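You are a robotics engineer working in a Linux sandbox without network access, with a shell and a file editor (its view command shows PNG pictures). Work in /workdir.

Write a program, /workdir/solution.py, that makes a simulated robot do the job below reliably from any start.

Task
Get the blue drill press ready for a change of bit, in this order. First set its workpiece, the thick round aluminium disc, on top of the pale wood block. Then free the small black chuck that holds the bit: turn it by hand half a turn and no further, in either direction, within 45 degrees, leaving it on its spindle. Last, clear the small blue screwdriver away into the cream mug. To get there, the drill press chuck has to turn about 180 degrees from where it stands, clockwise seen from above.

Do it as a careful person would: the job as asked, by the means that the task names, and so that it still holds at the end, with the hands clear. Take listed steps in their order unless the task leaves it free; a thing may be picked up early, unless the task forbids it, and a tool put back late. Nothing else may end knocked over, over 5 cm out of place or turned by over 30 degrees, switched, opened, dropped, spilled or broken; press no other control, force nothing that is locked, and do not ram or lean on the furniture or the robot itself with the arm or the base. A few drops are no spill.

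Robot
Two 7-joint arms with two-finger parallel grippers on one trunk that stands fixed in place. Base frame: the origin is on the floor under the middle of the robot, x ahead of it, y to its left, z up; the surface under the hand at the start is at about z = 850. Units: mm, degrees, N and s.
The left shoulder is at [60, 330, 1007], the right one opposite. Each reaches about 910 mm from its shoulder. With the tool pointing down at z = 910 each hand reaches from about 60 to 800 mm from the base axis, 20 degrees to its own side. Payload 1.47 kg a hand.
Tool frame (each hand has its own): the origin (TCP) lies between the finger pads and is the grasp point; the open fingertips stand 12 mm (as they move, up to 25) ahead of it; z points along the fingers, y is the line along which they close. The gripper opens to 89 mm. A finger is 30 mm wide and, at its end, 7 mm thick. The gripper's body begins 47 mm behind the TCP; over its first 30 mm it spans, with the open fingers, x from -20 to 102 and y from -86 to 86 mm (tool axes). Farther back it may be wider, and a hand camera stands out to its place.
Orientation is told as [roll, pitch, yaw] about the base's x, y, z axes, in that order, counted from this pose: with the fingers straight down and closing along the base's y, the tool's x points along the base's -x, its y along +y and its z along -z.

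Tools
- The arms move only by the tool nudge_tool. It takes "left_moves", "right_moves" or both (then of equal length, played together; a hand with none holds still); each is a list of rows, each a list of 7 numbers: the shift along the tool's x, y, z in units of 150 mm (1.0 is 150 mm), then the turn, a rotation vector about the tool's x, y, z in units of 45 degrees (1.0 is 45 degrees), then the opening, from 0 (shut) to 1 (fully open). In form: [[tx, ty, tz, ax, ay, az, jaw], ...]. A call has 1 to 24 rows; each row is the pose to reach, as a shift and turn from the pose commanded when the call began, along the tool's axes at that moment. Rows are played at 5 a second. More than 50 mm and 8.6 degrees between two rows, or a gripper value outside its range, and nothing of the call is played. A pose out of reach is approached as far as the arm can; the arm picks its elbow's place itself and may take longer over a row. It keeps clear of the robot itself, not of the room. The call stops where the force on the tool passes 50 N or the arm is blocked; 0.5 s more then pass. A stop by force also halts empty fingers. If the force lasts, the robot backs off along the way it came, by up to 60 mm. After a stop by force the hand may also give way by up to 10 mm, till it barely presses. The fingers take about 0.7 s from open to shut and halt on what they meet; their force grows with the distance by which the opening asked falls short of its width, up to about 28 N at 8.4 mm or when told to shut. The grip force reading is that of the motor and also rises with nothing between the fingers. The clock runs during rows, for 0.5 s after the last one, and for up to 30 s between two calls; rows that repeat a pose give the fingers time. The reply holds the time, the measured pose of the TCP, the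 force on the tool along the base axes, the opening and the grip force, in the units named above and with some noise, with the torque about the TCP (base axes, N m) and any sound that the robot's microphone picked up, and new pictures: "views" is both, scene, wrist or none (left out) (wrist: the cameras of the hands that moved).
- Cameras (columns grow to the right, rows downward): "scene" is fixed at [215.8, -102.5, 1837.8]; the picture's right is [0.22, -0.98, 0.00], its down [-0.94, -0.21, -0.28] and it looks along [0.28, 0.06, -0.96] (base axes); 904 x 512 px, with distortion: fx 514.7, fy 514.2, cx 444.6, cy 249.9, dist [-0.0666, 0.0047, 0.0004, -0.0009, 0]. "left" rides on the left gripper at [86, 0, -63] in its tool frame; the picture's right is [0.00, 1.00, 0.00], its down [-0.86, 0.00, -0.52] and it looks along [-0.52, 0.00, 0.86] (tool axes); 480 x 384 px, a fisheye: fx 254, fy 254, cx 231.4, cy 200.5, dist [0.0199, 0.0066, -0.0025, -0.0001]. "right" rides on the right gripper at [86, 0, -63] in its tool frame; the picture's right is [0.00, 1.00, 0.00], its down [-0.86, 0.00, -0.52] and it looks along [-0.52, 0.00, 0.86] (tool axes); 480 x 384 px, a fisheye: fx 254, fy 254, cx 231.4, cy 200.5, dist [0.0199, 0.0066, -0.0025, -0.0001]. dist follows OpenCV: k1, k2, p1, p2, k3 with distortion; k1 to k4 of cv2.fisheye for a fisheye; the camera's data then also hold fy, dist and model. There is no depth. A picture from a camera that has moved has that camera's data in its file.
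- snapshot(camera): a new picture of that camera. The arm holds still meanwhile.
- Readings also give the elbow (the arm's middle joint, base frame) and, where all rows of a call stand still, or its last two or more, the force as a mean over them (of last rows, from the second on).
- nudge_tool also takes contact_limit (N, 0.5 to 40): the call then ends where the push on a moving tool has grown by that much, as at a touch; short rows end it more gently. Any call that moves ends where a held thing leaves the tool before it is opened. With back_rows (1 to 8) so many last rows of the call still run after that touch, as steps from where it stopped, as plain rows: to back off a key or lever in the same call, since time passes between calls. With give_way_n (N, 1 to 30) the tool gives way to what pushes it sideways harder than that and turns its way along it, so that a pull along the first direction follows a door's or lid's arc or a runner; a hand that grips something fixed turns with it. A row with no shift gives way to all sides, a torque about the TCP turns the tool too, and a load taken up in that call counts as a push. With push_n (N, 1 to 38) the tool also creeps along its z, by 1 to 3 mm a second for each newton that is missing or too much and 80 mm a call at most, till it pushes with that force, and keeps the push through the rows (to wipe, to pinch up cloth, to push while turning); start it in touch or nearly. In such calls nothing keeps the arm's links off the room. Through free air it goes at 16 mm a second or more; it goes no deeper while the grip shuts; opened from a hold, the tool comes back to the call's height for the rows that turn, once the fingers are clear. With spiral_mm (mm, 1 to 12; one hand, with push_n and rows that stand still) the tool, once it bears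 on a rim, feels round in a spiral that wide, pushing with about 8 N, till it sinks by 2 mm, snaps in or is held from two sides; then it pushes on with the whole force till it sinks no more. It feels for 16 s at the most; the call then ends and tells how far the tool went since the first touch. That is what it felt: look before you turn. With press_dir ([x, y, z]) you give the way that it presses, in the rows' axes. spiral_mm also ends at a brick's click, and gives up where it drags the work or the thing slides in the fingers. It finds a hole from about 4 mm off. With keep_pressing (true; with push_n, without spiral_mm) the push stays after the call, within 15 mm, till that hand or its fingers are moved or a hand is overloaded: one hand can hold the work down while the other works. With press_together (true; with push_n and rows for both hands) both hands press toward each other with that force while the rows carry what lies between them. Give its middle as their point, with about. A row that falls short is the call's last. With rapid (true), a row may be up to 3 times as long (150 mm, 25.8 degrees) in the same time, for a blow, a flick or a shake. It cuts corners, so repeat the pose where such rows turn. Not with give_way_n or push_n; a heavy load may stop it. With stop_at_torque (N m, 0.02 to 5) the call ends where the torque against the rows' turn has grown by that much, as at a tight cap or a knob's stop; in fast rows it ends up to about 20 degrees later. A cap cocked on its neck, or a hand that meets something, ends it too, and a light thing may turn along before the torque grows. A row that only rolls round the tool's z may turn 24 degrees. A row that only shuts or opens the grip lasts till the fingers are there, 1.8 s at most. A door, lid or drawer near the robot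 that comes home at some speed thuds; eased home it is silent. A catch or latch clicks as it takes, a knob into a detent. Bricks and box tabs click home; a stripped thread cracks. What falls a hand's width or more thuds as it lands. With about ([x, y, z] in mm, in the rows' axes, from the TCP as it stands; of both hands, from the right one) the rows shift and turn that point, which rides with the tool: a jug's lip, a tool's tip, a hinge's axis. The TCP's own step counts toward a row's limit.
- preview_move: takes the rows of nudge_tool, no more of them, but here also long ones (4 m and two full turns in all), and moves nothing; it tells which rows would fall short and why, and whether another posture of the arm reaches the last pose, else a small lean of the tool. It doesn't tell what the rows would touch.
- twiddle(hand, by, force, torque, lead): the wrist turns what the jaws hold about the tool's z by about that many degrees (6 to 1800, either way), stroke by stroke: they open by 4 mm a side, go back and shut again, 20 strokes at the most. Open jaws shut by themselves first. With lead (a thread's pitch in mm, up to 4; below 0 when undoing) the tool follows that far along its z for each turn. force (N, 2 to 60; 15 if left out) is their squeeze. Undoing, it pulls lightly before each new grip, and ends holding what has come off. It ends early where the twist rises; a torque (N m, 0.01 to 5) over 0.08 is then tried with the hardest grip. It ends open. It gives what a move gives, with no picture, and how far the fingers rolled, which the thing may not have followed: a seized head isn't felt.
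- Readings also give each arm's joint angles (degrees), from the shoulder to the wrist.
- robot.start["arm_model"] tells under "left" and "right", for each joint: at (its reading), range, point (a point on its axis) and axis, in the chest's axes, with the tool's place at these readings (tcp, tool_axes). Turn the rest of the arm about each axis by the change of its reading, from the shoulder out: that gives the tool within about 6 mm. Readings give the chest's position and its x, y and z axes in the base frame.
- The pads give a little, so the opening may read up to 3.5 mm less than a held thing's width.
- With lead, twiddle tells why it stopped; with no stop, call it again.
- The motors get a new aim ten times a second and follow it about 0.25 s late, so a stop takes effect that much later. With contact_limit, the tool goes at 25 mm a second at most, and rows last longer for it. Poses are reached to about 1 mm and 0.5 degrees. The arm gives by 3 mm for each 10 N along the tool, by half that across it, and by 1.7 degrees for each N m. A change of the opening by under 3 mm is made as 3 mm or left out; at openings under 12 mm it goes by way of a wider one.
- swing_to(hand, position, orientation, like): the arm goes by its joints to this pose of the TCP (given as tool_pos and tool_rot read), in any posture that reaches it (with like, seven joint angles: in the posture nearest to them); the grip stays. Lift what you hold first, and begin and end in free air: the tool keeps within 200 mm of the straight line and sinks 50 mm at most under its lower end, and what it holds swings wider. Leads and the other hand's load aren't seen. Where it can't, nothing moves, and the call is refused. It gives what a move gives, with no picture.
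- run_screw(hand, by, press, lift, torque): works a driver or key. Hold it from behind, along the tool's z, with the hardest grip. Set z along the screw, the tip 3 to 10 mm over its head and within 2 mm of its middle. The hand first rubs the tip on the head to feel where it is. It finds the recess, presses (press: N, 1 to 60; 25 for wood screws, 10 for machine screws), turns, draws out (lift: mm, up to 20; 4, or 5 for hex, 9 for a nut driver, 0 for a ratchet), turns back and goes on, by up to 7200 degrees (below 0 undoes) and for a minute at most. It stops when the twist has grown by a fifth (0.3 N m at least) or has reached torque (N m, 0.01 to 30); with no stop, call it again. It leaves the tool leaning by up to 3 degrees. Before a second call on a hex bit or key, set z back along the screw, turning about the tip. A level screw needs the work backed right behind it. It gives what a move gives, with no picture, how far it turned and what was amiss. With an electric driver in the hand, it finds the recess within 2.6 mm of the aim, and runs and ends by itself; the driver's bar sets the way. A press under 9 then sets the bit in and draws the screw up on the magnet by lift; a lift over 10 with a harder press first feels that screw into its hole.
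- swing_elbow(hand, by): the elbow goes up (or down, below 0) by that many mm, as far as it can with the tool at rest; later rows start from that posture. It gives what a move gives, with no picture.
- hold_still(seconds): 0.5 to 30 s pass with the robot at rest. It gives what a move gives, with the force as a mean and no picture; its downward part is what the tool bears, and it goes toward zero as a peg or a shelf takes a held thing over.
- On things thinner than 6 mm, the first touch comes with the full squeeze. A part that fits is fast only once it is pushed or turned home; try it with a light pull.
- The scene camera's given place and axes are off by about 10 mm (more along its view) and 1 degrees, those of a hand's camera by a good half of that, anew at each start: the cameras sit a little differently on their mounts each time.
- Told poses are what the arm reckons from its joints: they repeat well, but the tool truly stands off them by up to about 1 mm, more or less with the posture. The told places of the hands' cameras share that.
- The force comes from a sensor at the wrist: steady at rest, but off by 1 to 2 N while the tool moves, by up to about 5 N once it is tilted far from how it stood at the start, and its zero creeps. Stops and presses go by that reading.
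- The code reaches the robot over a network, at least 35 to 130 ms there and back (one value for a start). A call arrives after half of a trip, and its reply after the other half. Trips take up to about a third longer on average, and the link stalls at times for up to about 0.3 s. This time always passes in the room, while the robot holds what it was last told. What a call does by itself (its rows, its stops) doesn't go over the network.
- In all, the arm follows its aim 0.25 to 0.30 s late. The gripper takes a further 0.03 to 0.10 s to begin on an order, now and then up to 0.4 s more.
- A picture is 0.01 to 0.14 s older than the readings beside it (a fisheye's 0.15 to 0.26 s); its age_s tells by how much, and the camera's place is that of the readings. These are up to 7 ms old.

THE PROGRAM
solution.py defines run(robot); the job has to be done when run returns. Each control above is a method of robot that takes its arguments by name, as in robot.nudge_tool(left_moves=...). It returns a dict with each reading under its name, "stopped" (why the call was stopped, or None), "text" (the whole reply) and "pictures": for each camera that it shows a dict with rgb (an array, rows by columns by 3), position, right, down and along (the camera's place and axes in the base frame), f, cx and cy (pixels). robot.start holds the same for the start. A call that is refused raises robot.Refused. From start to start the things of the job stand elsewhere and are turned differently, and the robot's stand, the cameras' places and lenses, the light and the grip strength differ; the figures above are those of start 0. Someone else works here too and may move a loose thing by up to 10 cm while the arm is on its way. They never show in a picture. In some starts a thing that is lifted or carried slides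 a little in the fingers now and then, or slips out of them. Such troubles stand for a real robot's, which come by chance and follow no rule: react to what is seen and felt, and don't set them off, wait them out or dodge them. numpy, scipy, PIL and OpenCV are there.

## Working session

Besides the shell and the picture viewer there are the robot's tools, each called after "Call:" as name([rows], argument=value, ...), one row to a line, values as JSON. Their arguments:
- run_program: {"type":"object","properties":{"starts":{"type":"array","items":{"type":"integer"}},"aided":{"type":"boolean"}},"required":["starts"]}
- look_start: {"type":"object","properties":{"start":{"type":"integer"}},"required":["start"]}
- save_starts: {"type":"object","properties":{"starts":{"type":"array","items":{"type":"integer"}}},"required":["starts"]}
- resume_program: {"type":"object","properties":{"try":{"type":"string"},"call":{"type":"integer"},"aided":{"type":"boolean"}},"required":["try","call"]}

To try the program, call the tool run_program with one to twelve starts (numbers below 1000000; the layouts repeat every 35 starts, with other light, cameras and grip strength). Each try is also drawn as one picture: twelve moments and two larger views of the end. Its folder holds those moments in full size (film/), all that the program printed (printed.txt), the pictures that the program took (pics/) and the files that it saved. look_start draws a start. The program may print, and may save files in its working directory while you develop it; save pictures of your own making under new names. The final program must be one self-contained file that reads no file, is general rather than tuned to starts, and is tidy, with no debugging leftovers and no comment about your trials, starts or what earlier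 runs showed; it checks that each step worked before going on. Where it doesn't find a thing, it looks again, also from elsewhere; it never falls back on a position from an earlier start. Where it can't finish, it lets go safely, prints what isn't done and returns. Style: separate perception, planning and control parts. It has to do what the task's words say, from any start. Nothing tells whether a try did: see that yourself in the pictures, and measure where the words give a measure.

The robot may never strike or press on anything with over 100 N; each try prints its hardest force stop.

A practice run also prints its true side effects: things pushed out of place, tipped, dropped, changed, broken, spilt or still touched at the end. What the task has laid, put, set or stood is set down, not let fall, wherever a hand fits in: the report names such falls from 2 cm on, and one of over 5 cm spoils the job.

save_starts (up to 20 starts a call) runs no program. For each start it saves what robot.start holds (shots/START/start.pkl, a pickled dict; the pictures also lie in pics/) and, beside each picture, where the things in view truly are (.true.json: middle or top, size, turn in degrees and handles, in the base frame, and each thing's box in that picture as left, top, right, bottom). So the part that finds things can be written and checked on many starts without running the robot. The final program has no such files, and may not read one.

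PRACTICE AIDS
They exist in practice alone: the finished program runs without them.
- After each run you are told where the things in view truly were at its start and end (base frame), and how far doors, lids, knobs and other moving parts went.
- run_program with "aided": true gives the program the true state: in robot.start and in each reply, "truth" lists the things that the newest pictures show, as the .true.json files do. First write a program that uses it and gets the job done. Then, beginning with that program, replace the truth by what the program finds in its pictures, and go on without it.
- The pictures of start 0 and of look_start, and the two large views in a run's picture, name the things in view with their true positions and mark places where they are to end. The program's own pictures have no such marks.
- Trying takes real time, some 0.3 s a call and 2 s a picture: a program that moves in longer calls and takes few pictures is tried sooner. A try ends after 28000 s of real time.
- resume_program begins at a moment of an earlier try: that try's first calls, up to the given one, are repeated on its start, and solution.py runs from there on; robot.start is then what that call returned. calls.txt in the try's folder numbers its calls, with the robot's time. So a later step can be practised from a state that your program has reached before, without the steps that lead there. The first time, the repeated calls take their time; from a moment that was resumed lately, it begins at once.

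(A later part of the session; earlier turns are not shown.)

```bash
cd /workdir && ls -la . src dev tools out runs && wc -l src/*.py dev/*.py && cat src/10_geometry.py src/20_shapes.py
```

```text
.:
total 48
drwxr-xr-x 10 agent agent 4096 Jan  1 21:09 .
drwxr-xr-x 22 root  root  4096 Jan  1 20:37 ..
drwxr-xr-x  2 agent agent 4096 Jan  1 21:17 dev
drwxr-xr-x  2 agent agent 4096 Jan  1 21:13 out
drwxr-xr-x  2 agent agent 4096 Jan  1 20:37 pics
drwxr-xr-x  4 agent agent 4096 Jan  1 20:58 runs
drwxr-xr-x 37 agent agent 4096 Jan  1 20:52 shots
-rw-r--r--  1 agent agent 6519 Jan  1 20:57 solution.py
drwxr-xr-x  2 agent agent 4096 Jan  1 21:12 src
drwxr-xr-x  3 agent agent 4096 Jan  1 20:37 start0
drwxr-xr-x  2 agent agent 4096 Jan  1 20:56 tools

dev:
total 56
drwxr-xr-x  2 agent agent 4096 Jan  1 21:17 .
drwxr-xr-x 10 agent agent 4096 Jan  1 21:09 ..
-rw-r--r--  1 agent agent 4448 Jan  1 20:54 base.py
-rw-r--r--  1 agent agent 3204 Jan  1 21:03 calib.py
-rw-r--r--  1 agent agent  784 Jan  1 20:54 e1.py
-rw-r--r--  1 agent agent 2071 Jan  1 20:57 e2.py
-rw-r--r--  1 agent agent 1196 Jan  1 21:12 lib.py
-rw-r--r--  1 agent agent 1093 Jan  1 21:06 m1.py
-rw-r--r--  1 agent agent 1070 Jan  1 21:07 m2.py
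-rw-r--r--  1 agent agent 1277 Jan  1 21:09 m3.py
-rw-r--r--  1 agent agent 1671 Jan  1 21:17 p1.py
-rw-r--r--  1 agent agent  498 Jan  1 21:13 p2.py
-rw-r--r--  1 agent agent  457 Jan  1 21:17 pall.sh

out:
total 37476
drwxr-xr-x  2 agent agent     4096 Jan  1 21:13 .
drwxr-xr-x 10 agent agent     4096 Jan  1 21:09 ..
-rw-r--r--  1 agent agent  4438922 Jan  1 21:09 a.png
-rw-r--r--  1 agent agent  1329440 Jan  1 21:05 b.png
-rw-r--r--  1 agent agent 19408245 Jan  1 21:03 cal0.pkl
-rw-r--r--  1 agent agent   102081 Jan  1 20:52 lay.png
-rw-r--r--  1 agent agent    15752 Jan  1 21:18 p1a.txt
-rw-r--r--  1 agent agent    14774 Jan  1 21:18 p1b.txt
-rw-r--r--  1 agent agent  2578213 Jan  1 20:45 sc0.png
-rw-r--r--  1 agent agent  2671789 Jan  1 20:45 sc12.png
-rw-r--r--  1 agent agent  2554504 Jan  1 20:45 sc16.png
-rw-r--r--  1 agent agent  2654840 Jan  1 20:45 sc4.png
-rw-r--r--  1 agent agent  2576732 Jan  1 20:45 sc8.png

runs:
total 16
drwxr-xr-x  4 agent agent 4096 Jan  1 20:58 .
drwxr-xr-x 10 agent agent 4096 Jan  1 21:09 ..
drwxr-xr-x  4 agent agent 4096 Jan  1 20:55 003_start0
drwxr-xr-x  4 agent agent 4096 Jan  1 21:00 004_start0

src:
total 48
drwxr-xr-x  2 agent agent  4096 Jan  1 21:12 .
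drwxr-xr-x 10 agent agent  4096 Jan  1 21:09 ..
-rw-r--r--  1 agent agent  2732 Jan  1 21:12 10_geometry.py
-rw-r--r--  1 agent agent  7445 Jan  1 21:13 20_shapes.py
-rw-r--r--  1 agent agent  6731 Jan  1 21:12 30_robot_model.py
-rw-r--r--  1 agent agent 16688 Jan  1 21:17 50_planning.py

tools:
total 24
drwxr-xr-x  2 agent agent 4096 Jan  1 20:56 .
drwxr-xr-x 10 agent agent 4096 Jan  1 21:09 ..
-rw-r--r--  1 agent agent  318 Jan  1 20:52 common.py
-rw-r--r--  1 agent agent  696 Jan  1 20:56 crop.py
-rw-r--r--  1 agent agent  422 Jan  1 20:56 mont.py
-rw-r--r--  1 agent agent  992 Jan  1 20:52 summ.py
   93 src/10_geometry.py
  158 src/20_shapes.py
  123 src/30_robot_model.py
  373 src/50_planning.py
   82 dev/base.py
   48 dev/calib.py
   13 dev/e1.py
   31 dev/e2.py
   16 dev/lib.py
    9 dev/m1.py
   13 dev/m2.py
   22 dev/m3.py
   22 dev/p1.py
    9 dev/p2.py
 1012 total
"""Gets a drill press ready for a change of bit.

Sets the aluminium disc on the wood block, turns the chuck half a turn clockwise and puts the screwdriver into the
mug. The parts: geometry and shapes, perception, planning, control, the job. Units are mm, degrees and N.
"""
import itertools
import warnings
from dataclasses import dataclass, field, replace

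import cv2
import numpy as np
from scipy import ndimage
from scipy.optimize import least_squares
from scipy.sparse.csgraph import dijkstra
from scipy.spatial.transform import Rotation

# ======================================================================================================================
# Geometry
# ======================================================================================================================

HANDS = ("left", "right")
EX, EY, EZ = np.eye(3)
FINGERS_DOWN = np.diag([-1.0, 1.0, -1.0])


class Trouble(Exception):
    """A step did not go as planned."""


def norm(v):
    return np.linalg.norm(v, axis=-1)


def unit(v):
    return v / (norm(v)[..., None] + 1e-12)


def turn(vector):
    """The rotation matrix of a rotation vector in degrees."""
    return Rotation.from_rotvec(np.array(vector, float), degrees=True).as_matrix()


def turn_vector(matrix):
    return Rotation.from_matrix(matrix).as_rotvec(degrees=True)


def frame(position=(0, 0, 0), rotation=np.eye(3)):
    pose = np.eye(4)
    pose[:3, :3], pose[:3, 3] = rotation, position
    return pose


def upright(position, yaw=0.0):
    return frame(position, turn(EZ * yaw))


def yaw_of(pose):
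    return np.degrees(np.arctan2(pose[1, 0], pose[0, 0]))


def shifted(pose, by):
    return frame(by) @ pose


def moved(pose, points):
    return points @ pose[:3, :3].T + pose[:3, 3]


def inverse(pose):
    return np.linalg.inv(pose)


def leaning(heading, tilt, spin=0.0):
    """Tool axes with the fingers leaning from straight down towards a heading; with no spin the camera trails."""
    return turn(EZ * heading) @ turn(-EY * tilt) @ FINGERS_DOWN @ turn(EZ * spin)


def gap_between(a, b):
    """Distance and angle between two poses."""
    return norm(a[:3, 3] - b[:3, 3]), norm(turn_vector(a[:3, :3].T @ b[:3, :3]))


def sampled(poses, step, angle):
    """The poses after the first along straight lines through the given ones, at most a step and an angle apart."""
    samples = []
    for a, b in zip(poses, poses[1:]):
        spin = turn_vector(a[:3, :3].T @ b[:3, :3])
        count = max(1, int(np.ceil(max(norm(b[:3, 3] - a[:3, 3]) / step, norm(spin) / angle))))
        for share in np.arange(1, count + 1) / count:
            samples.append(frame(a[:3, 3] + share * (b[:3, 3] - a[:3, 3]), a[:3, :3] @ turn(share * spin)))
    return samples


# ======================================================================================================================
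# Shapes of the things
# ======================================================================================================================

BENCH_Z = 850.0


class Box:
    """A box with rounded edges between two corners."""

    def __init__(self, low, high, rounding=0.0, colour=None):
        self.low, self.high = np.array(low, float), np.array(high, float)
        self.centre, self.core = (self.low + self.high) / 2, (self.high - self.low) / 2 - rounding
        self.rounding, self.colour = rounding, colour

    def distance(self, points):
        out = np.abs(points - self.centre) - self.core
        return norm(np.maximum(out, 0)) + np.minimum(out.max(axis=-1), 0) - self.rounding

    def outline(self, eye, step):
        """Points on the box's silhouette as seen from the eye, and the outward normals there."""
        points, normals = [np.zeros((0, 3))], [np.zeros((0, 3))]
        eye = eye - self.centre
        for (i, j, k), a, b in itertools.product(((0, 1, 2), (1, 2, 0), (2, 0, 1)), (-1, 1), (-1, 1)):
            corner = np.zeros(3)
            corner[j], corner[k] = a * self.core[j], b * self.core[k]
            sight = eye - corner
            if (a * sight[j] > self.rounding) != (b * sight[k] > self.rounding):
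                normal = unit(np.cross(np.eye(3)[i], sight))
                normal *= np.sign(a * normal[j] + b * normal[k])
                along = spread(2 * self.core[i], step)[:, None] * 2 - 1
                points.append(self.centre + corner + normal * self.rounding + along * self.core[i] * np.eye(3)[i])
                normals.append(np.tile(normal, (len(along), 1)))
        return np.concatenate(points), np.concatenate(normals)


class Rod:
    """A cylinder or cone between two points; with a wall it is a cup, open at its end."""

    def __init__(self, start, end, radius, end_radius=None, colour=None, wall=None, floor=0.0):
        self.start, self.end = np.array(start, float), np.array(end, float)
        self.radii = (radius, end_radius or radius)
        self.axis, self.length = unit(self.end - self.start), norm(self.end - self.start)
        self.colour, self.wall, self.floor = colour, wall, floor
        reach = max(self.radii) * np.sqrt(1 - self.axis ** 2)
        self.low, self.high = np.minimum(self.start, self.end) - reach, np.maximum(self.start, self.end) + reach

    def distance(self, points):
        offset = points - self.start
        along = offset @ self.axis
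        radial = np.sqrt(np.maximum((offset * offset).sum(axis=-1) - along ** 2, 0))
        side = radial - np.interp(along, (0, self.length), self.radii)
        if self.wall:
            side = np.maximum(side, np.minimum(-side - self.wall, along - self.floor))
        cap = np.abs(along - self.length / 2) - self.length / 2
        return np.hypot(np.maximum(side, 0), np.maximum(cap, 0)) + np.minimum(np.maximum(side, cap), 0)

    def outline(self, eye, step):
        """Points on both flanks and round both rims, and the outward normals there."""
        u = unit(np.cross(self.axis, eye - self.start))
        v = np.cross(u, self.axis)
        sine = min(0.9, self.radii[0] / abs((eye - self.start) @ v))
        share = spread(self.length, step)[:, None]
        points, normals = [], []
        for side in (-1, 1):
            normal = side * u * np.sqrt(1 - sine ** 2) + v * sine
            points.append(self.start + share * self.length * self.axis + normal * np.interp(share, (0, 1), self.radii))
            normals.append(np.tile(normal, (len(share), 1)))
        for centre, radius, out in ((self.start, self.radii[0], -self.axis), (self.end, self.radii[1], self.axis)):
            angles = 2 * np.pi * spread(2 * np.pi * radius, step)[:, None]
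            radial = u * np.cos(angles) + v * np.sin(angles)
            sight = eye - centre - radius * radial
            facing, open_to_eye = (sight * radial).sum(axis=1) > 0, sight @ out > 0
            seen = facing != open_to_eye if self.colour != "any" else facing | open_to_eye
            points.append((centre + radius * radial)[seen])
            normals.append(unit(radial + out)[seen])
        return np.concatenate(points), np.concatenate(normals)


def spread(length, step):
    count = max(2, round(length / step))
    return (np.arange(count) + 0.5) / count


@dataclass(eq=False)
class Thing:
    name: str
    solids: tuple
    pose: np.ndarray = field(default_factory=frame)

    def at(self, pose):
        return replace(self, pose=pose)

    @property
    def position(self):
        return self.pose[:3, 3]

    def distance(self, points, limit=60.0):
        """Signed distance of points from the thing, cut off at a limit."""
        local = moved(inverse(self.pose), points)
        low = np.min([solid.low for solid in self.solids], axis=0) - limit
        high = np.max([solid.high for solid in self.solids], axis=0) + limit
        near = ((local > low) & (local < high)).all(axis=-1)
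        result = np.full(near.shape, limit)
        if near.any():
            local = local[near]
            result[near] = np.minimum(np.min([solid.distance(local) for solid in self.solids], axis=0), limit)
        return result


PRESS_TABLE = 35.0
CHUCK_TOP, CHUCK_WIDTH = 167.0, 21.0
DISC_WIDTH, DISC_HEIGHT = 52.0, 24.0
BLOCK_SIZE = np.array([160.0, 60.0, 43.0])
MUG_RADIUS, MUG_HEIGHT, MUG_WALL, MUG_FLOOR = 39.0, 95.0, 4.0, 8.0
HANDLE_LENGTH, HANDLE_WIDTH, SHAFT_LENGTH = 66.0, 11.0, 54.0
DRIVER_TIP = EX * (HANDLE_LENGTH / 2 + SHAFT_LENGTH)

# The origin of the press is on the bench under its spindle, with x towards the column.
PRESS = Thing("drill press", (
    Box((-80, -85, 0), (160, 85, PRESS_TABLE), 6, "teal"),
    Box((-40, -42, 250), (160, 42, 345), 10, "teal"),
    Rod((0, 0, 135), (0, 0, CHUCK_TOP), 6.5, 11, "black"),
    Rod((-88, -75, 190), (-148, -75, 190), 13, colour="red"),
    Rod((0, 0, CHUCK_TOP), (0, 0, 250), 11),
    Rod((0, 0, 84), (0, 0, 135), 2),
    Rod((-15, 0, 190), (-15, -79, 190), 5),
    Rod((-15, -75, 190), (-88, -75, 190), 5),
    Rod((-40, 0, 293), (-60, 0, 293), 9),
    Rod((130, 0, 35), (130, 0, 250), 15),
    Rod((115, 0, 345), (115, 0, 480), 45),
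    Box((-72, -38, 30), (72, -33, 38)),
    Box((-72, 33, 30), (72, 38, 38)),
    Box((-72, -38, 30), (-67, 38, 38)),
    Box((67, -38, 30), (72, 38, 38)),
    Box((-55, -100, 0), (-30, 100, 20)),
    Box((110, -100, 0), (135, 100, 20)),
))
DISC = Thing("disc", (Rod((0, 0, 0), (0, 0, DISC_HEIGHT), DISC_WIDTH / 2, colour="any"),))
BLOCK = Thing("block", (Box(BLOCK_SIZE * (-0.5, -0.5, 0), BLOCK_SIZE * (0.5, 0.5, 1), 1, "any"),))
# The mug's handle is on its x side.
MUG = Thing("mug", (
    Rod((0, 0, 0), (0, 0, MUG_HEIGHT), MUG_RADIUS, colour="any", wall=MUG_WALL, floor=MUG_FLOOR),
    Box((37, -7, 22), (77, 7, 88), 6),
))
# The screwdriver's origin is the middle of its handle, with x towards the tip.
DRIVER = Thing("screwdriver", (
    Rod(-EX * HANDLE_LENGTH / 2, EX * HANDLE_LENGTH / 2, HANDLE_WIDTH / 2, colour="blue"),
    Rod(EX * HANDLE_LENGTH / 2, DRIVER_TIP, 1.5),
))

# Balls (x, y, z, radius) that fill the things which are carried.
FILLING = {
    DISC.name: np.array([(15 * np.cos(a), 15 * np.sin(a), 12, 10) for a in np.arange(8) * np.pi / 4]),
    DRIVER.name: np.array([(x, 0, 0, 4.5 if x < 30 else 1.5) for x in np.linspace(-28, DRIVER_TIP[0] - 2, 12)]),
}
```

```bash
cd /workdir && cat src/30_robot_model.py src/50_planning.py
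```

```text
# ======================================================================================================================
# The robot's body
# ======================================================================================================================

FULL_OPENING = 88.8
FINGER_WIDTH = 30.0
CAMERA_AT = np.array([86.0, 0.0, -63.0])
CAMERA_ALONG = unit(np.array([-0.515, 0.0, 0.857]))


def fingertip_ahead(opening):
    """How far the fingertips stand ahead of the TCP: they ride on links of 55 mm."""
    return np.sqrt(55.0 ** 2 - (opening / 2 - 8.9) ** 2) - 30.0


def finger_balls(opening):
    """Balls (x, y, z, radius) in the tool frame that fill the two pads and their backs."""
    half, tip = opening / 2, fingertip_ahead(opening)
    balls = [(x, half + 3.5, tip - back, 3.5) for x in (-12, 0, 12) for back in (3, 13, 24, 35)]
    balls += [(x, half + 8, tip - back, 6) for x in (-7, 7) for back in (15, 28)]
    return np.array(balls + [(x, -y, z, r) for x, y, z, r in balls])


def palm_balls(opening):
    """Balls in the tool frame that fill the rest of the hand: links, body, camera, bracket and wrist flange."""
    half, tip, share = opening / 2, fingertip_ahead(opening), opening / FULL_OPENING
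    root = np.array([half + 11, tip - 46])
    knuckle = np.array([49 + 29 * share, -46 - 24 * share])
    side = [(0, *root, 14), (0, *(root + knuckle) / 2, 10), (0, *knuckle, 10), (0, *(root + [20, -76]) / 2, 13),
            (0, 28, -74, 27), (0, 20, -105, 33), (0, 14, -135, 38), (-47, 8, -87, 14), (-47, 8, -108, 14)]
    side += [(x, y, -57, 10) for x in (-12, 15) for y in (14, 41)]
    middle = [(0, 0, -74, 27), (90, 0, -81, 22), (69, 0, -97, 9), (54, 0, -107, 9), (40, 0, -116, 9)]
    middle += [(0, 0, z, 41) for z in (-165, -195, -225, -255)]
    return np.array(side + [(x, -y, z, r) for x, y, z, r in side] + middle)


HAND_HULL = np.array([(0, 30, -10, 35), (0, -30, -10, 35), (0, 40, -70, 48), (0, -40, -70, 48), (90, 0, -81, 24),
                      (-15, 0, -105, 52), (0, 0, -150, 45)], float)


class Arm:
    """Kinematics of one arm, for many postures at once, and balls that fill its links."""

    def __init__(self, start, hand):
        model, chest = start["arm_model"][hand], np.array(start["chest axes"], float).T
        to_base = frame(start["chest position"], Rotation.from_matrix(chest).as_matrix())
        self.hand = hand
        self.zero = np.array(model["at"], float)
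        self.low, self.high = np.array(model["range"], float).T
        self.points = moved(to_base, np.array(model["point"], float))
        self.axes = unit(np.array(model["axis"], float) @ to_base[:3, :3].T)
        self.tool = to_base @ frame(model["tcp"], Rotation.from_matrix(np.array(model["tool_axes"]).T).as_matrix())
        self.crosses = np.array([np.cross(axis, np.eye(3)).T for axis in self.axes])
        self.link_of_ball, self.balls = self._fill_links()

    def _fill_links(self):
        shoulder, _, upper, elbow, wrist, _, flange = self.points
        along = self.axes[4] * np.sign(self.axes[4] @ (wrist - elbow))
        down, across = self.tool[:3, 2], self.axes[5]
        head = flange + down * (down @ (wrist - flange))
        balls = [(1, shoulder + (upper - shoulder) * share, 68) for share in (0.3, 0.6, 0.9)]
        balls += [(3, elbow + self.axes[3] * side, 58) for side in (-30, 30)]
        balls += [(3, wrist - along * back, 52) for back in (340, 290, 240, 190)]
        bow = across if self.hand == "left" else -across
        balls += [(4, wrist - along * back + bow * side, 44) for back, side in ((145, 15), (100, 45), (50, 62), (0, 58))]
        balls += [(5, wrist + across * side, 40) for side in (-20, 20)] + [(5, (wrist + head) / 2, 48)]
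        return np.array([link for link, _, _ in balls]), np.array([[*centre, r] for _, centre, r in balls])

    def links(self, joints):
        """How each link has moved from the model's posture: (postures, 7, 4, 4)."""
        angles = np.radians(np.atleast_2d(joints) - self.zero)[..., None, None]
        steps = np.tile(np.eye(4), (len(angles), 7, 1, 1))
        steps[..., :3, :3] += np.sin(angles) * self.crosses + (1 - np.cos(angles)) * (self.crosses @ self.crosses)
        steps[..., :3, 3] = self.points - (steps[..., :3, :3] @ self.points[..., None])[..., 0]
        for joint in range(1, 7):
            steps[:, joint] = steps[:, joint - 1] @ steps[:, joint]
        return steps

    def poses(self, joints):
        return self.links(joints)[:, 6] @ self.tool

    def link_balls(self, joints):
        links = self.links(joints)[:, self.link_of_ball]
        centres = (links[..., :3, :3] @ self.balls[:, :3, None])[..., 0] + links[..., :3, 3]
        return centres, self.balls[:, 3]

    def all_balls(self, joints):
        """The links and a coarse hull of the hand."""
        centres, radii = self.link_balls(joints)
        hull = riding(self.poses(joints), HAND_HULL)
        return np.concatenate([centres, hull], axis=1), np.concatenate([radii, HAND_HULL[:, 3]])

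    def _jacobian(self, joints):
        links = self.links(joints)
        poses = links[:, 6] @ self.tool
        axes = (links[..., :3, :3] @ self.axes[..., None])[..., 0]
        points = (links[..., :3, :3] @ self.points[..., None])[..., 0] + links[..., :3, 3]
        columns = np.concatenate([np.cross(axes, poses[:, None, :3, 3] - points), 200 * axes], axis=-1)
        return poses, columns.transpose(0, 2, 1)

    def solve(self, targets, joints, rounds):
        """Least joint motion from the given postures to the target poses; also tells which arrived."""
        joints = np.array(joints, float)
        for remaining in range(rounds, -1, -1):
            poses, jacobian = self._jacobian(joints)
            spin = Rotation.from_matrix(targets[:, :3, :3] @ poses[:, :3, :3].transpose(0, 2, 1)).as_rotvec()
            error = np.concatenate([targets[:, :3, 3] - poses[:, :3, 3], 200 * spin], axis=-1)
            if not remaining or norm(error).max() < 0.3:
                return joints, norm(error) < 1.5
            back = jacobian.transpose(0, 2, 1)
            step = np.degrees(back @ np.linalg.solve(jacobian @ back + 50 * np.eye(6), error[..., None]))[..., 0]
            step *= np.minimum(1, 25 / (np.abs(step).max(axis=1, keepdims=True) + 1e-9))
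            joints = np.clip(joints + step, self.low + 3, self.high - 3)

    def ease(self, joints):
        """How far the postures are from a stretched or folded one, in mm of tool motion per radian."""
        return np.linalg.svd(self._jacobian(joints)[1], compute_uv=False)[:, -1]

    def room(self, joints):
        """Degrees to the nearest joint limit."""
        return np.minimum(joints - self.low, self.high - joints).min(axis=-1)


# ======================================================================================================================
# Planning
# ======================================================================================================================

NO_LOAD = np.zeros((0, 4))
TRUNK = Thing("trunk", (
    Box((-220, -450, 600), (170, 450, 750)),
    Rod((60, 330, 750), (60, 330, 1040), 75),
    Rod((60, -330, 750), (60, -330, 1040), 75),
    Box((-260, -130, 750), (-20, 130, 1800)),
))


@dataclass
class Room:
    """What the arms must not touch: things, clutter, all below a floor and all behind a wall."""
    things: list
    floor: float
    wall: float
    clutter: object = None

    def without(self, *names):
        return replace(self, things=[thing for thing in self.things if thing.name not in names])

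    def distance(self, points, limit=100.0):
        result = np.minimum(points[..., 2] - self.floor, self.wall - points[..., 0])
        for thing in self.things:
            result = np.minimum(result, thing.distance(points, limit))
        return np.minimum(result, self.clutter.distance(points)) if self.clutter else result

    def clearance(self, poses, balls):
        """For each tool pose, the least gap between the room and the balls that ride with the tool."""
        if not len(balls):
            return np.full(len(poses), np.inf)
        return (self.distance(riding(poses, balls), 70.0) - balls[:, 3]).min(axis=1)


def riding(poses, balls):
    return balls[:, :3] @ poses[:, :3, :3].transpose(0, 2, 1) + poses[:, None, :3, 3]


def load_of(name, hold):
    """The balls of a carried thing in the tool frame; hold is its pose there."""
    return np.column_stack([moved(hold, FILLING[name][:, :3]), FILLING[name][:, 3]])


@dataclass
class Leg:
    """A straight-line motion of the tool through poses, with one opening and load."""
    poses: list
    opening: float
    load: np.ndarray = field(default_factory=lambda: NO_LOAD)


@dataclass
class Visit:
    """One way to do something: in from free air to where the fingers act, and out again."""
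    way_in: Leg
    way_out: Leg
    cost: float = 0.0
    hold: np.ndarray = None
    kind: tuple = ()

    @property
    def entry(self):
        return self.way_in.poses[0]

    @property
    def spot(self):
        return self.way_in.poses[-1]


@dataclass
class Plan:
    hand: str
    visit: Visit
    first: np.ndarray
    last: np.ndarray
    cost: float


def backed(pose, by):
    return pose @ frame(-EZ * by)


def stay(pose, opening=FULL_OPENING, load=NO_LOAD, cost=0.0):
    leg = Leg([pose], opening, load)
    return Visit(leg, leg, cost)


def rest_visits(hand):
    side = 1 if hand == "left" else -1
    return [stay(frame((220, side * 600, 1200), leaning(heading, 0))) for heading in range(0, 360, 30)]


def look_visits(target, headings, tilts, distances):
    """Poses whose camera looks at a target; each list begins with the value that is liked best."""
    visits = []
    for (i, heading), (j, tilt), (k, distance) in itertools.product(*map(enumerate, (headings, tilts, distances))):
        axes = leaning(heading, tilt)
        visits.append(stay(frame(target - axes @ (CAMERA_AT + CAMERA_ALONG * distance), axes), cost=2.0 * (i + j + k)))
    return visits


def pinch(point, axes, width):
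    """The tool pose that puts the lowest spot of the fingertips, closed to a width, at a point."""
    corner = np.array([-np.sign(round(axes[2, 0], 2)) * FINGER_WIDTH / 2, 0, fingertip_ahead(width)])
    return frame(point - axes @ corner, axes)


def disc_picks(disc):
    """Grips across the disc, from above or leaning in under the spindle, with the camera low or high."""
    visits = []
    leans = ((0, 0), (25, 0), (45, 0), (50, 0), (55, 0), (45, 180), (70, 180), (76, 180))
    for heading, (tilt, spin) in itertools.product(range(-180, 180, 10), leans):
        spot = pinch(disc.position + EZ * 6, leaning(heading, tilt, spin), DISC_WIDTH)
        back = -turn(EZ * heading) @ EX * min(1, tilt)
        hold = inverse(spot) @ upright(disc.position, heading)
        way_in = Leg([shifted(spot, EZ * 70 + back * 110), shifted(backed(spot, 45), EZ * 5), spot], DISC_WIDTH + 26)
        way_out = Leg([spot, shifted(spot, EZ * 12 + back * 4), shifted(spot, EZ * 14 + back * 45),
                       shifted(spot, EZ * 45 + back * 100)], DISC_WIDTH, load_of(DISC.name, hold))
        visits.append(Visit(way_in, way_out, 0.0, hold, (tilt, spin)))
    return visits


def set_downs(name, hold, width, poses, cost=0.0):
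    """Visits that lower a held thing straight down into any of these poses."""
    visits = []
    for pose in poses:
        spot = pose @ inverse(hold)
        way_in = Leg([shifted(backed(spot, 50), EZ * 30), shifted(spot, EZ * 14), spot], width, load_of(name, hold))
        way_out = Leg([spot, shifted(backed(spot, 45), EZ * 5), shifted(backed(spot, 100), EZ * 40)], width + 24)
        visits.append(Visit(way_in, way_out, cost, hold))
    return visits


def disc_places(block, hold):
    visits = []
    for along in (0, -20, 20):
        point = moved(block.pose, np.array([along, 0, BLOCK_SIZE[2]]))
        poses = [upright(point, heading) for heading in range(-180, 180, 10)]
        visits += set_downs(DISC.name, hold, DISC_WIDTH, poses, abs(along) / 8)
    return visits


def chuck_grip(press, heading, tilt, spin):
    """The pads' upper edges cross the spindle just under the quill, where the chuck is widest."""
    axes = leaning(heading, tilt, spin)
    edge = np.array([np.sign(axes[2, 0]) * FINGER_WIDTH / 2, 0, fingertip_ahead(CHUCK_WIDTH) - 17])
    height = CHUCK_TOP - 4 - 5 / np.tan(np.radians(tilt))
    return frame(moved(press.pose, EZ * height) - axes @ edge, axes)


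def swung(pose, pivot, angle):
    """A pose turned about the upright line through a pivot."""
    return upright(pivot, angle) @ shifted(pose, -pivot)


def chuck_visits(press):
    """Strokes of the hand round the spindle, clockwise seen from above."""
    visits = []
    leans = ((50, 0), (60, 0), (70, 0), (80, 0), (90, 180))
    for heading, (tilt, spin), stroke in itertools.product(range(20, -91, -5), leans, (45, 30, 20, 15)):
        spot = chuck_grip(press, yaw_of(press.pose) + heading, tilt, spin)
        arc = [swung(spot, press.position, -angle) for angle in np.linspace(0, stroke, 6)]
        way_in = Leg([backed(spot, 120), backed(spot, 45), spot], CHUCK_WIDTH + 22)
        way_out = Leg(arc + [backed(arc[-1], 45), backed(arc[-1], 120)], CHUCK_WIDTH + 22)
        visits.append(Visit(way_in, way_out, 60 / stroke, kind=(stroke,)))
    return visits


def driver_picks(driver, cramped=False):
    """Grips near the handle's end, leaning towards the tip; where it is cramped, any grip that gets it out."""
    visits = []
    leans, spots = (0, 15, 30, 45), (-22, -12)
    if cramped:
        leans, spots = (-45, -30, -15, 0, 15, 30, 45, 60), (-22, -5, 10, 25)
    for lean, spin, along in itertools.product(leans, (0, 180), spots):
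        point = moved(driver.pose, EX * (along + (6 if lean == 0 else 0))) - EZ * (HANDLE_WIDTH / 2 - 1.2)
        spot = pinch(point, leaning(yaw_of(driver.pose), lean, spin), HANDLE_WIDTH)
        hold = inverse(spot) @ driver.pose
        for aside in [np.zeros(3)] + [turn(EZ * angle) @ EX * 90 for angle in range(0, 360, 45)]:
            way = [shifted(spot, EZ * 90 + aside), shifted(spot, EZ * 30 + aside * 0.7), shifted(spot, EZ * 20), spot]
            cost = abs(lean - 20) / 30 + norm(aside) / 150 + (along + 22) / 40
            visits.append(Visit(Leg(way, HANDLE_WIDTH + (12 if cramped else 18)),
                                Leg(way[::-1], HANDLE_WIDTH, load_of(DRIVER.name, hold)), cost, hold, (lean, spin, along)))
    return visits


def driver_places(mug, hold):
    """The screwdriver goes tip first to the mug's floor, upright or slanting a little."""
    visits = []
    for heading, slant, off in itertools.product(range(-180, 180, 15), (0, 10, 20), (0, -8, 8)):
        ahead = turn(EZ * heading) @ EX
        axes = turn(EZ * heading) @ turn(EY * (90 + slant))
        tip = mug.position + EZ * MUG_FLOOR + ahead * (off + slant * 0.8)
        spot = frame(tip - axes @ DRIVER_TIP, axes) @ inverse(hold)
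        above = shifted(spot, -axes[:, 0] * (MUG_HEIGHT + 20) / np.cos(np.radians(slant)))
        way_in = Leg([shifted(above, EZ * 10 - ahead * 30), above, spot], HANDLE_WIDTH, load_of(DRIVER.name, hold))
        way_out = Leg([spot, backed(spot, 40), shifted(backed(spot, 90), EZ * 50)], HANDLE_WIDTH + 20)
        visits.append(Visit(way_in, way_out, slant / 20 + abs(off) / 16, hold))
    return visits


class Planner:
    """Chooses among visits and postures, and finds ways between postures."""

    def __init__(self, arms, joints_of):
        self.arms, self.joints_of = arms, joints_of
        self.random = np.random.default_rng(0)

    def plans(self, room, visits, hands=HANDS, spare=0.0, keep=200):
        """All plans that do one of the visits without touching the room, the best first."""
        rated = [(self._hand_cost(room, visit, spare), visit) for visit in visits]
        rated = [pair for pair in rated if np.isfinite(pair[0])]
        plans = []
        for hand in hands:
            shoulder = self.arms[hand].points[0]
            within = [pair for pair in rated if norm(backed(pair[1].spot, 247)[:3, 3] - shoulder) < 730]
            plans += self._postures(room, hand, sorted(within, key=lambda pair: pair[0])[:keep], spare)
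        return sorted(plans, key=lambda plan: plan.cost)

    @staticmethod
    def _track(leg):
        return np.array(leg.poses[:1] + sampled(leg.poses, 20, 10))

    def _hand_cost(self, room, visit, spare):
        cost = visit.cost
        for leg, free_end in ((visit.way_in, 0), (visit.way_out, -1)):
            track = self._track(leg)
            palm = room.clearance(track, palm_balls(leg.opening)) - spare
            if palm.min() < 4:
                return np.inf
            tips = room.clearance(track, np.concatenate([finger_balls(leg.opening), leg.load])) - spare
            if tips.min() < -0.5 or min(tips[free_end], palm[free_end]) < 12:
                return np.inf
            cost += 20 / min(palm.min(), 30)
        return cost

    def _seeds(self, hand, entries):
        """Postures to start the search from: the present one, and elbow and wrist on either side."""
        arm = self.arms[hand]
        towards = entries[:, :2, 3] - arm.points[0, :2]
        azimuth = np.degrees(np.arctan2(towards[:, 1], towards[:, 0])) * arm.axes[0, 2]
        seeds = [np.tile(self.joints_of(hand), (len(entries), 1))]
        for swivel, (roll, bend) in itertools.product((-40, 0, 40), ((0, 70), (-90, 30), (90, 30), (-150, -40), (150, -40))):
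            seed = np.tile([0.0, 10, swivel, 90, roll, bend, 0], (len(entries), 1))
            seed[:, 0] = azimuth - swivel
            miss = arm.poses(seed)[:, :3, :3].transpose(0, 2, 1) @ entries[:, :3, :3]
            sense = np.sign(arm.axes[6] @ arm.tool[:3, 2])
            seed[:, 6] = sense * np.degrees(np.arctan2(miss[:, 1, 0] - miss[:, 0, 1], miss[:, 0, 0] + miss[:, 1, 1]))
            seeds.append(seed)
        return np.stack(seeds, axis=1)

    def _postures(self, room, hand, rated, spare):
        """Follows each visit with the arm as its own controller would, from several postures."""
        if not rated:
            return []
        arm = self.arms[hand]
        tracks = [np.concatenate([self._track(visit.way_in), self._track(visit.way_out)]) for _, visit in rated]
        length = max(map(len, tracks))
        tracks = np.array([track[np.minimum(np.arange(length), len(track) - 1)] for track in tracks])
        seeds = self._seeds(hand, tracks[:, 0])
        which = np.repeat(np.arange(len(rated)), seeds.shape[1])
        first = joints = seeds.reshape(-1, 7)
        strain = np.zeros(len(which))
        for step in range(length):
            before = joints
            joints, good = arm.solve(tracks[which, step], joints, 4 if step else 25)
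            if step:
                good &= np.abs(joints - before).max(axis=1) < 25
            else:
                first = joints
            limits, ease = arm.room(joints), arm.ease(joints)
            good &= (limits > 8) & (ease > 18)
            strain = np.maximum(strain, 15 / np.minimum(limits, 30) + 60 / np.clip(ease, 1, 80))
            if step % 3 == 0 or step == length - 1:
                gap = self._arm_clearance(room, hand, joints) - spare
                good &= gap > 10
                strain = np.maximum(strain, 40 / np.clip(gap, 1, 100))
            which, first, joints, strain = which[good], first[good], joints[good], strain[good]
            if not len(which):
                return []
        here = self.joints_of(hand)
        return [Plan(hand, rated[index][1], start, end, rated[index][0] + extra + travel(here, start) / 2)
                for index, start, end, extra in zip(which, first, joints, strain)]

    def _arm_clearance(self, room, hand, joints, other_too=False):
        """The least gap between the arm's links and the room, and between the arm and the robot itself."""
        arm = self.arms[hand]
        centres, radii = arm.link_balls(joints)
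        gap = (room.distance(centres) - radii).min(axis=1)
        lower, upper = arm.link_of_ball > 1, arm.link_of_ball <= 3
        gap = np.minimum(gap, (TRUNK.distance(centres[:, lower], 150) - radii[lower]).min(axis=1))
        palm = riding(arm.poses(joints), HAND_HULL)
        gap = np.minimum(gap, (TRUNK.distance(palm, 150) - HAND_HULL[:, 3]).min(axis=1))
        gap = np.minimum(gap, gap_of_balls(palm, HAND_HULL[:, 3], centres[:, upper], radii[upper]))
        if other_too:
            other = self.arms[other_hand(hand)]
            others, other_radii = other.all_balls(self.joints_of(other.hand))
            gap = np.minimum(gap, gap_of_balls(*arm.all_balls(joints), others, other_radii) - 15)
        return gap

    def route(self, room, hand, start, goal, opening, load=NO_LOAD):
        """Postures from start to goal with clear straight joint motions between them, or None."""
        arm = self.arms[hand]
        balls = np.concatenate([finger_balls(opening)[::3], palm_balls(opening), load])
        ends = arm.poses(np.array([start, goal]))[:, :3, 3]

        def gaps(joints):
            poses = arm.poses(joints)
            gap = np.minimum(room.clearance(poses, balls), self._arm_clearance(room, hand, joints, True))
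            if len(load):
                gap[distance_from_line(poses[:, :3, 3], *ends) > 170] = 0
            return gap

        end_gaps = gaps(np.array([start, goal]))
        if end_gaps[1] < 5:
            return None

        def clear(joints):
            away = np.abs(joints[:, None] - [start, goal]).max(axis=2)
            return gaps(joints) > np.minimum(30, (end_gaps - 3 + 0.5 * np.maximum(away - 6, 0)).min(axis=1))

        for scatter in (15, 30, 50):
            nodes = start + self.random.random((250, 1)) * (goal - start) + self.random.normal(0, scatter, (250, 7))
            nodes = nodes[(arm.room(nodes) > 10) & (arm.ease(nodes) > 30)]
            nodes = np.concatenate([[start, goal], nodes[clear(nodes)] if len(nodes) else nodes])
            path = shortest_clear_path(nodes, clear)
            if path is not None:
                return path
        return None


def travel(a, b):
    return norm((a - b) * (1, 1, 1, 1, 0.7, 0.7, 0.5)) / 50


def other_hand(hand):
    return HANDS[1 - HANDS.index(hand)]


def gap_of_balls(centres, radii, others, other_radii):
    return (norm(centres[:, :, None] - others[:, None]) - radii[:, None] - other_radii).min(axis=(1, 2))


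def distance_from_line(points, a, b):
    share = np.clip((points - a) @ (b - a) / ((b - a) @ (b - a) + 1e-9), 0, 1)
    return norm(points - a - share[:, None] * (b - a))


def shortest_clear_path(nodes, clear):
    """From node 0 to node 1; a link is checked only once the shortest path needs it."""
    lengths = travel(nodes[:, None], nodes[None]) + 0.1
    checked = set()
    for _ in range(250):
        previous = dijkstra(lengths, indices=0, return_predecessors=True)[1]
        if previous[1] < 0:
            return None
        path = [1]
        while path[0] != 0:
            path.insert(0, previous[path[0]])
        for a, b in zip(path, path[1:]):
            count = int(np.abs(nodes[a] - nodes[b]).max() / 2.5) + 2
            if (a, b) not in checked and not clear(np.linspace(nodes[a], nodes[b], count)).all():
                lengths[a, b] = lengths[b, a] = np.inf
                break
            checked.add((a, b))
        else:
            return nodes[path]
    return None
```

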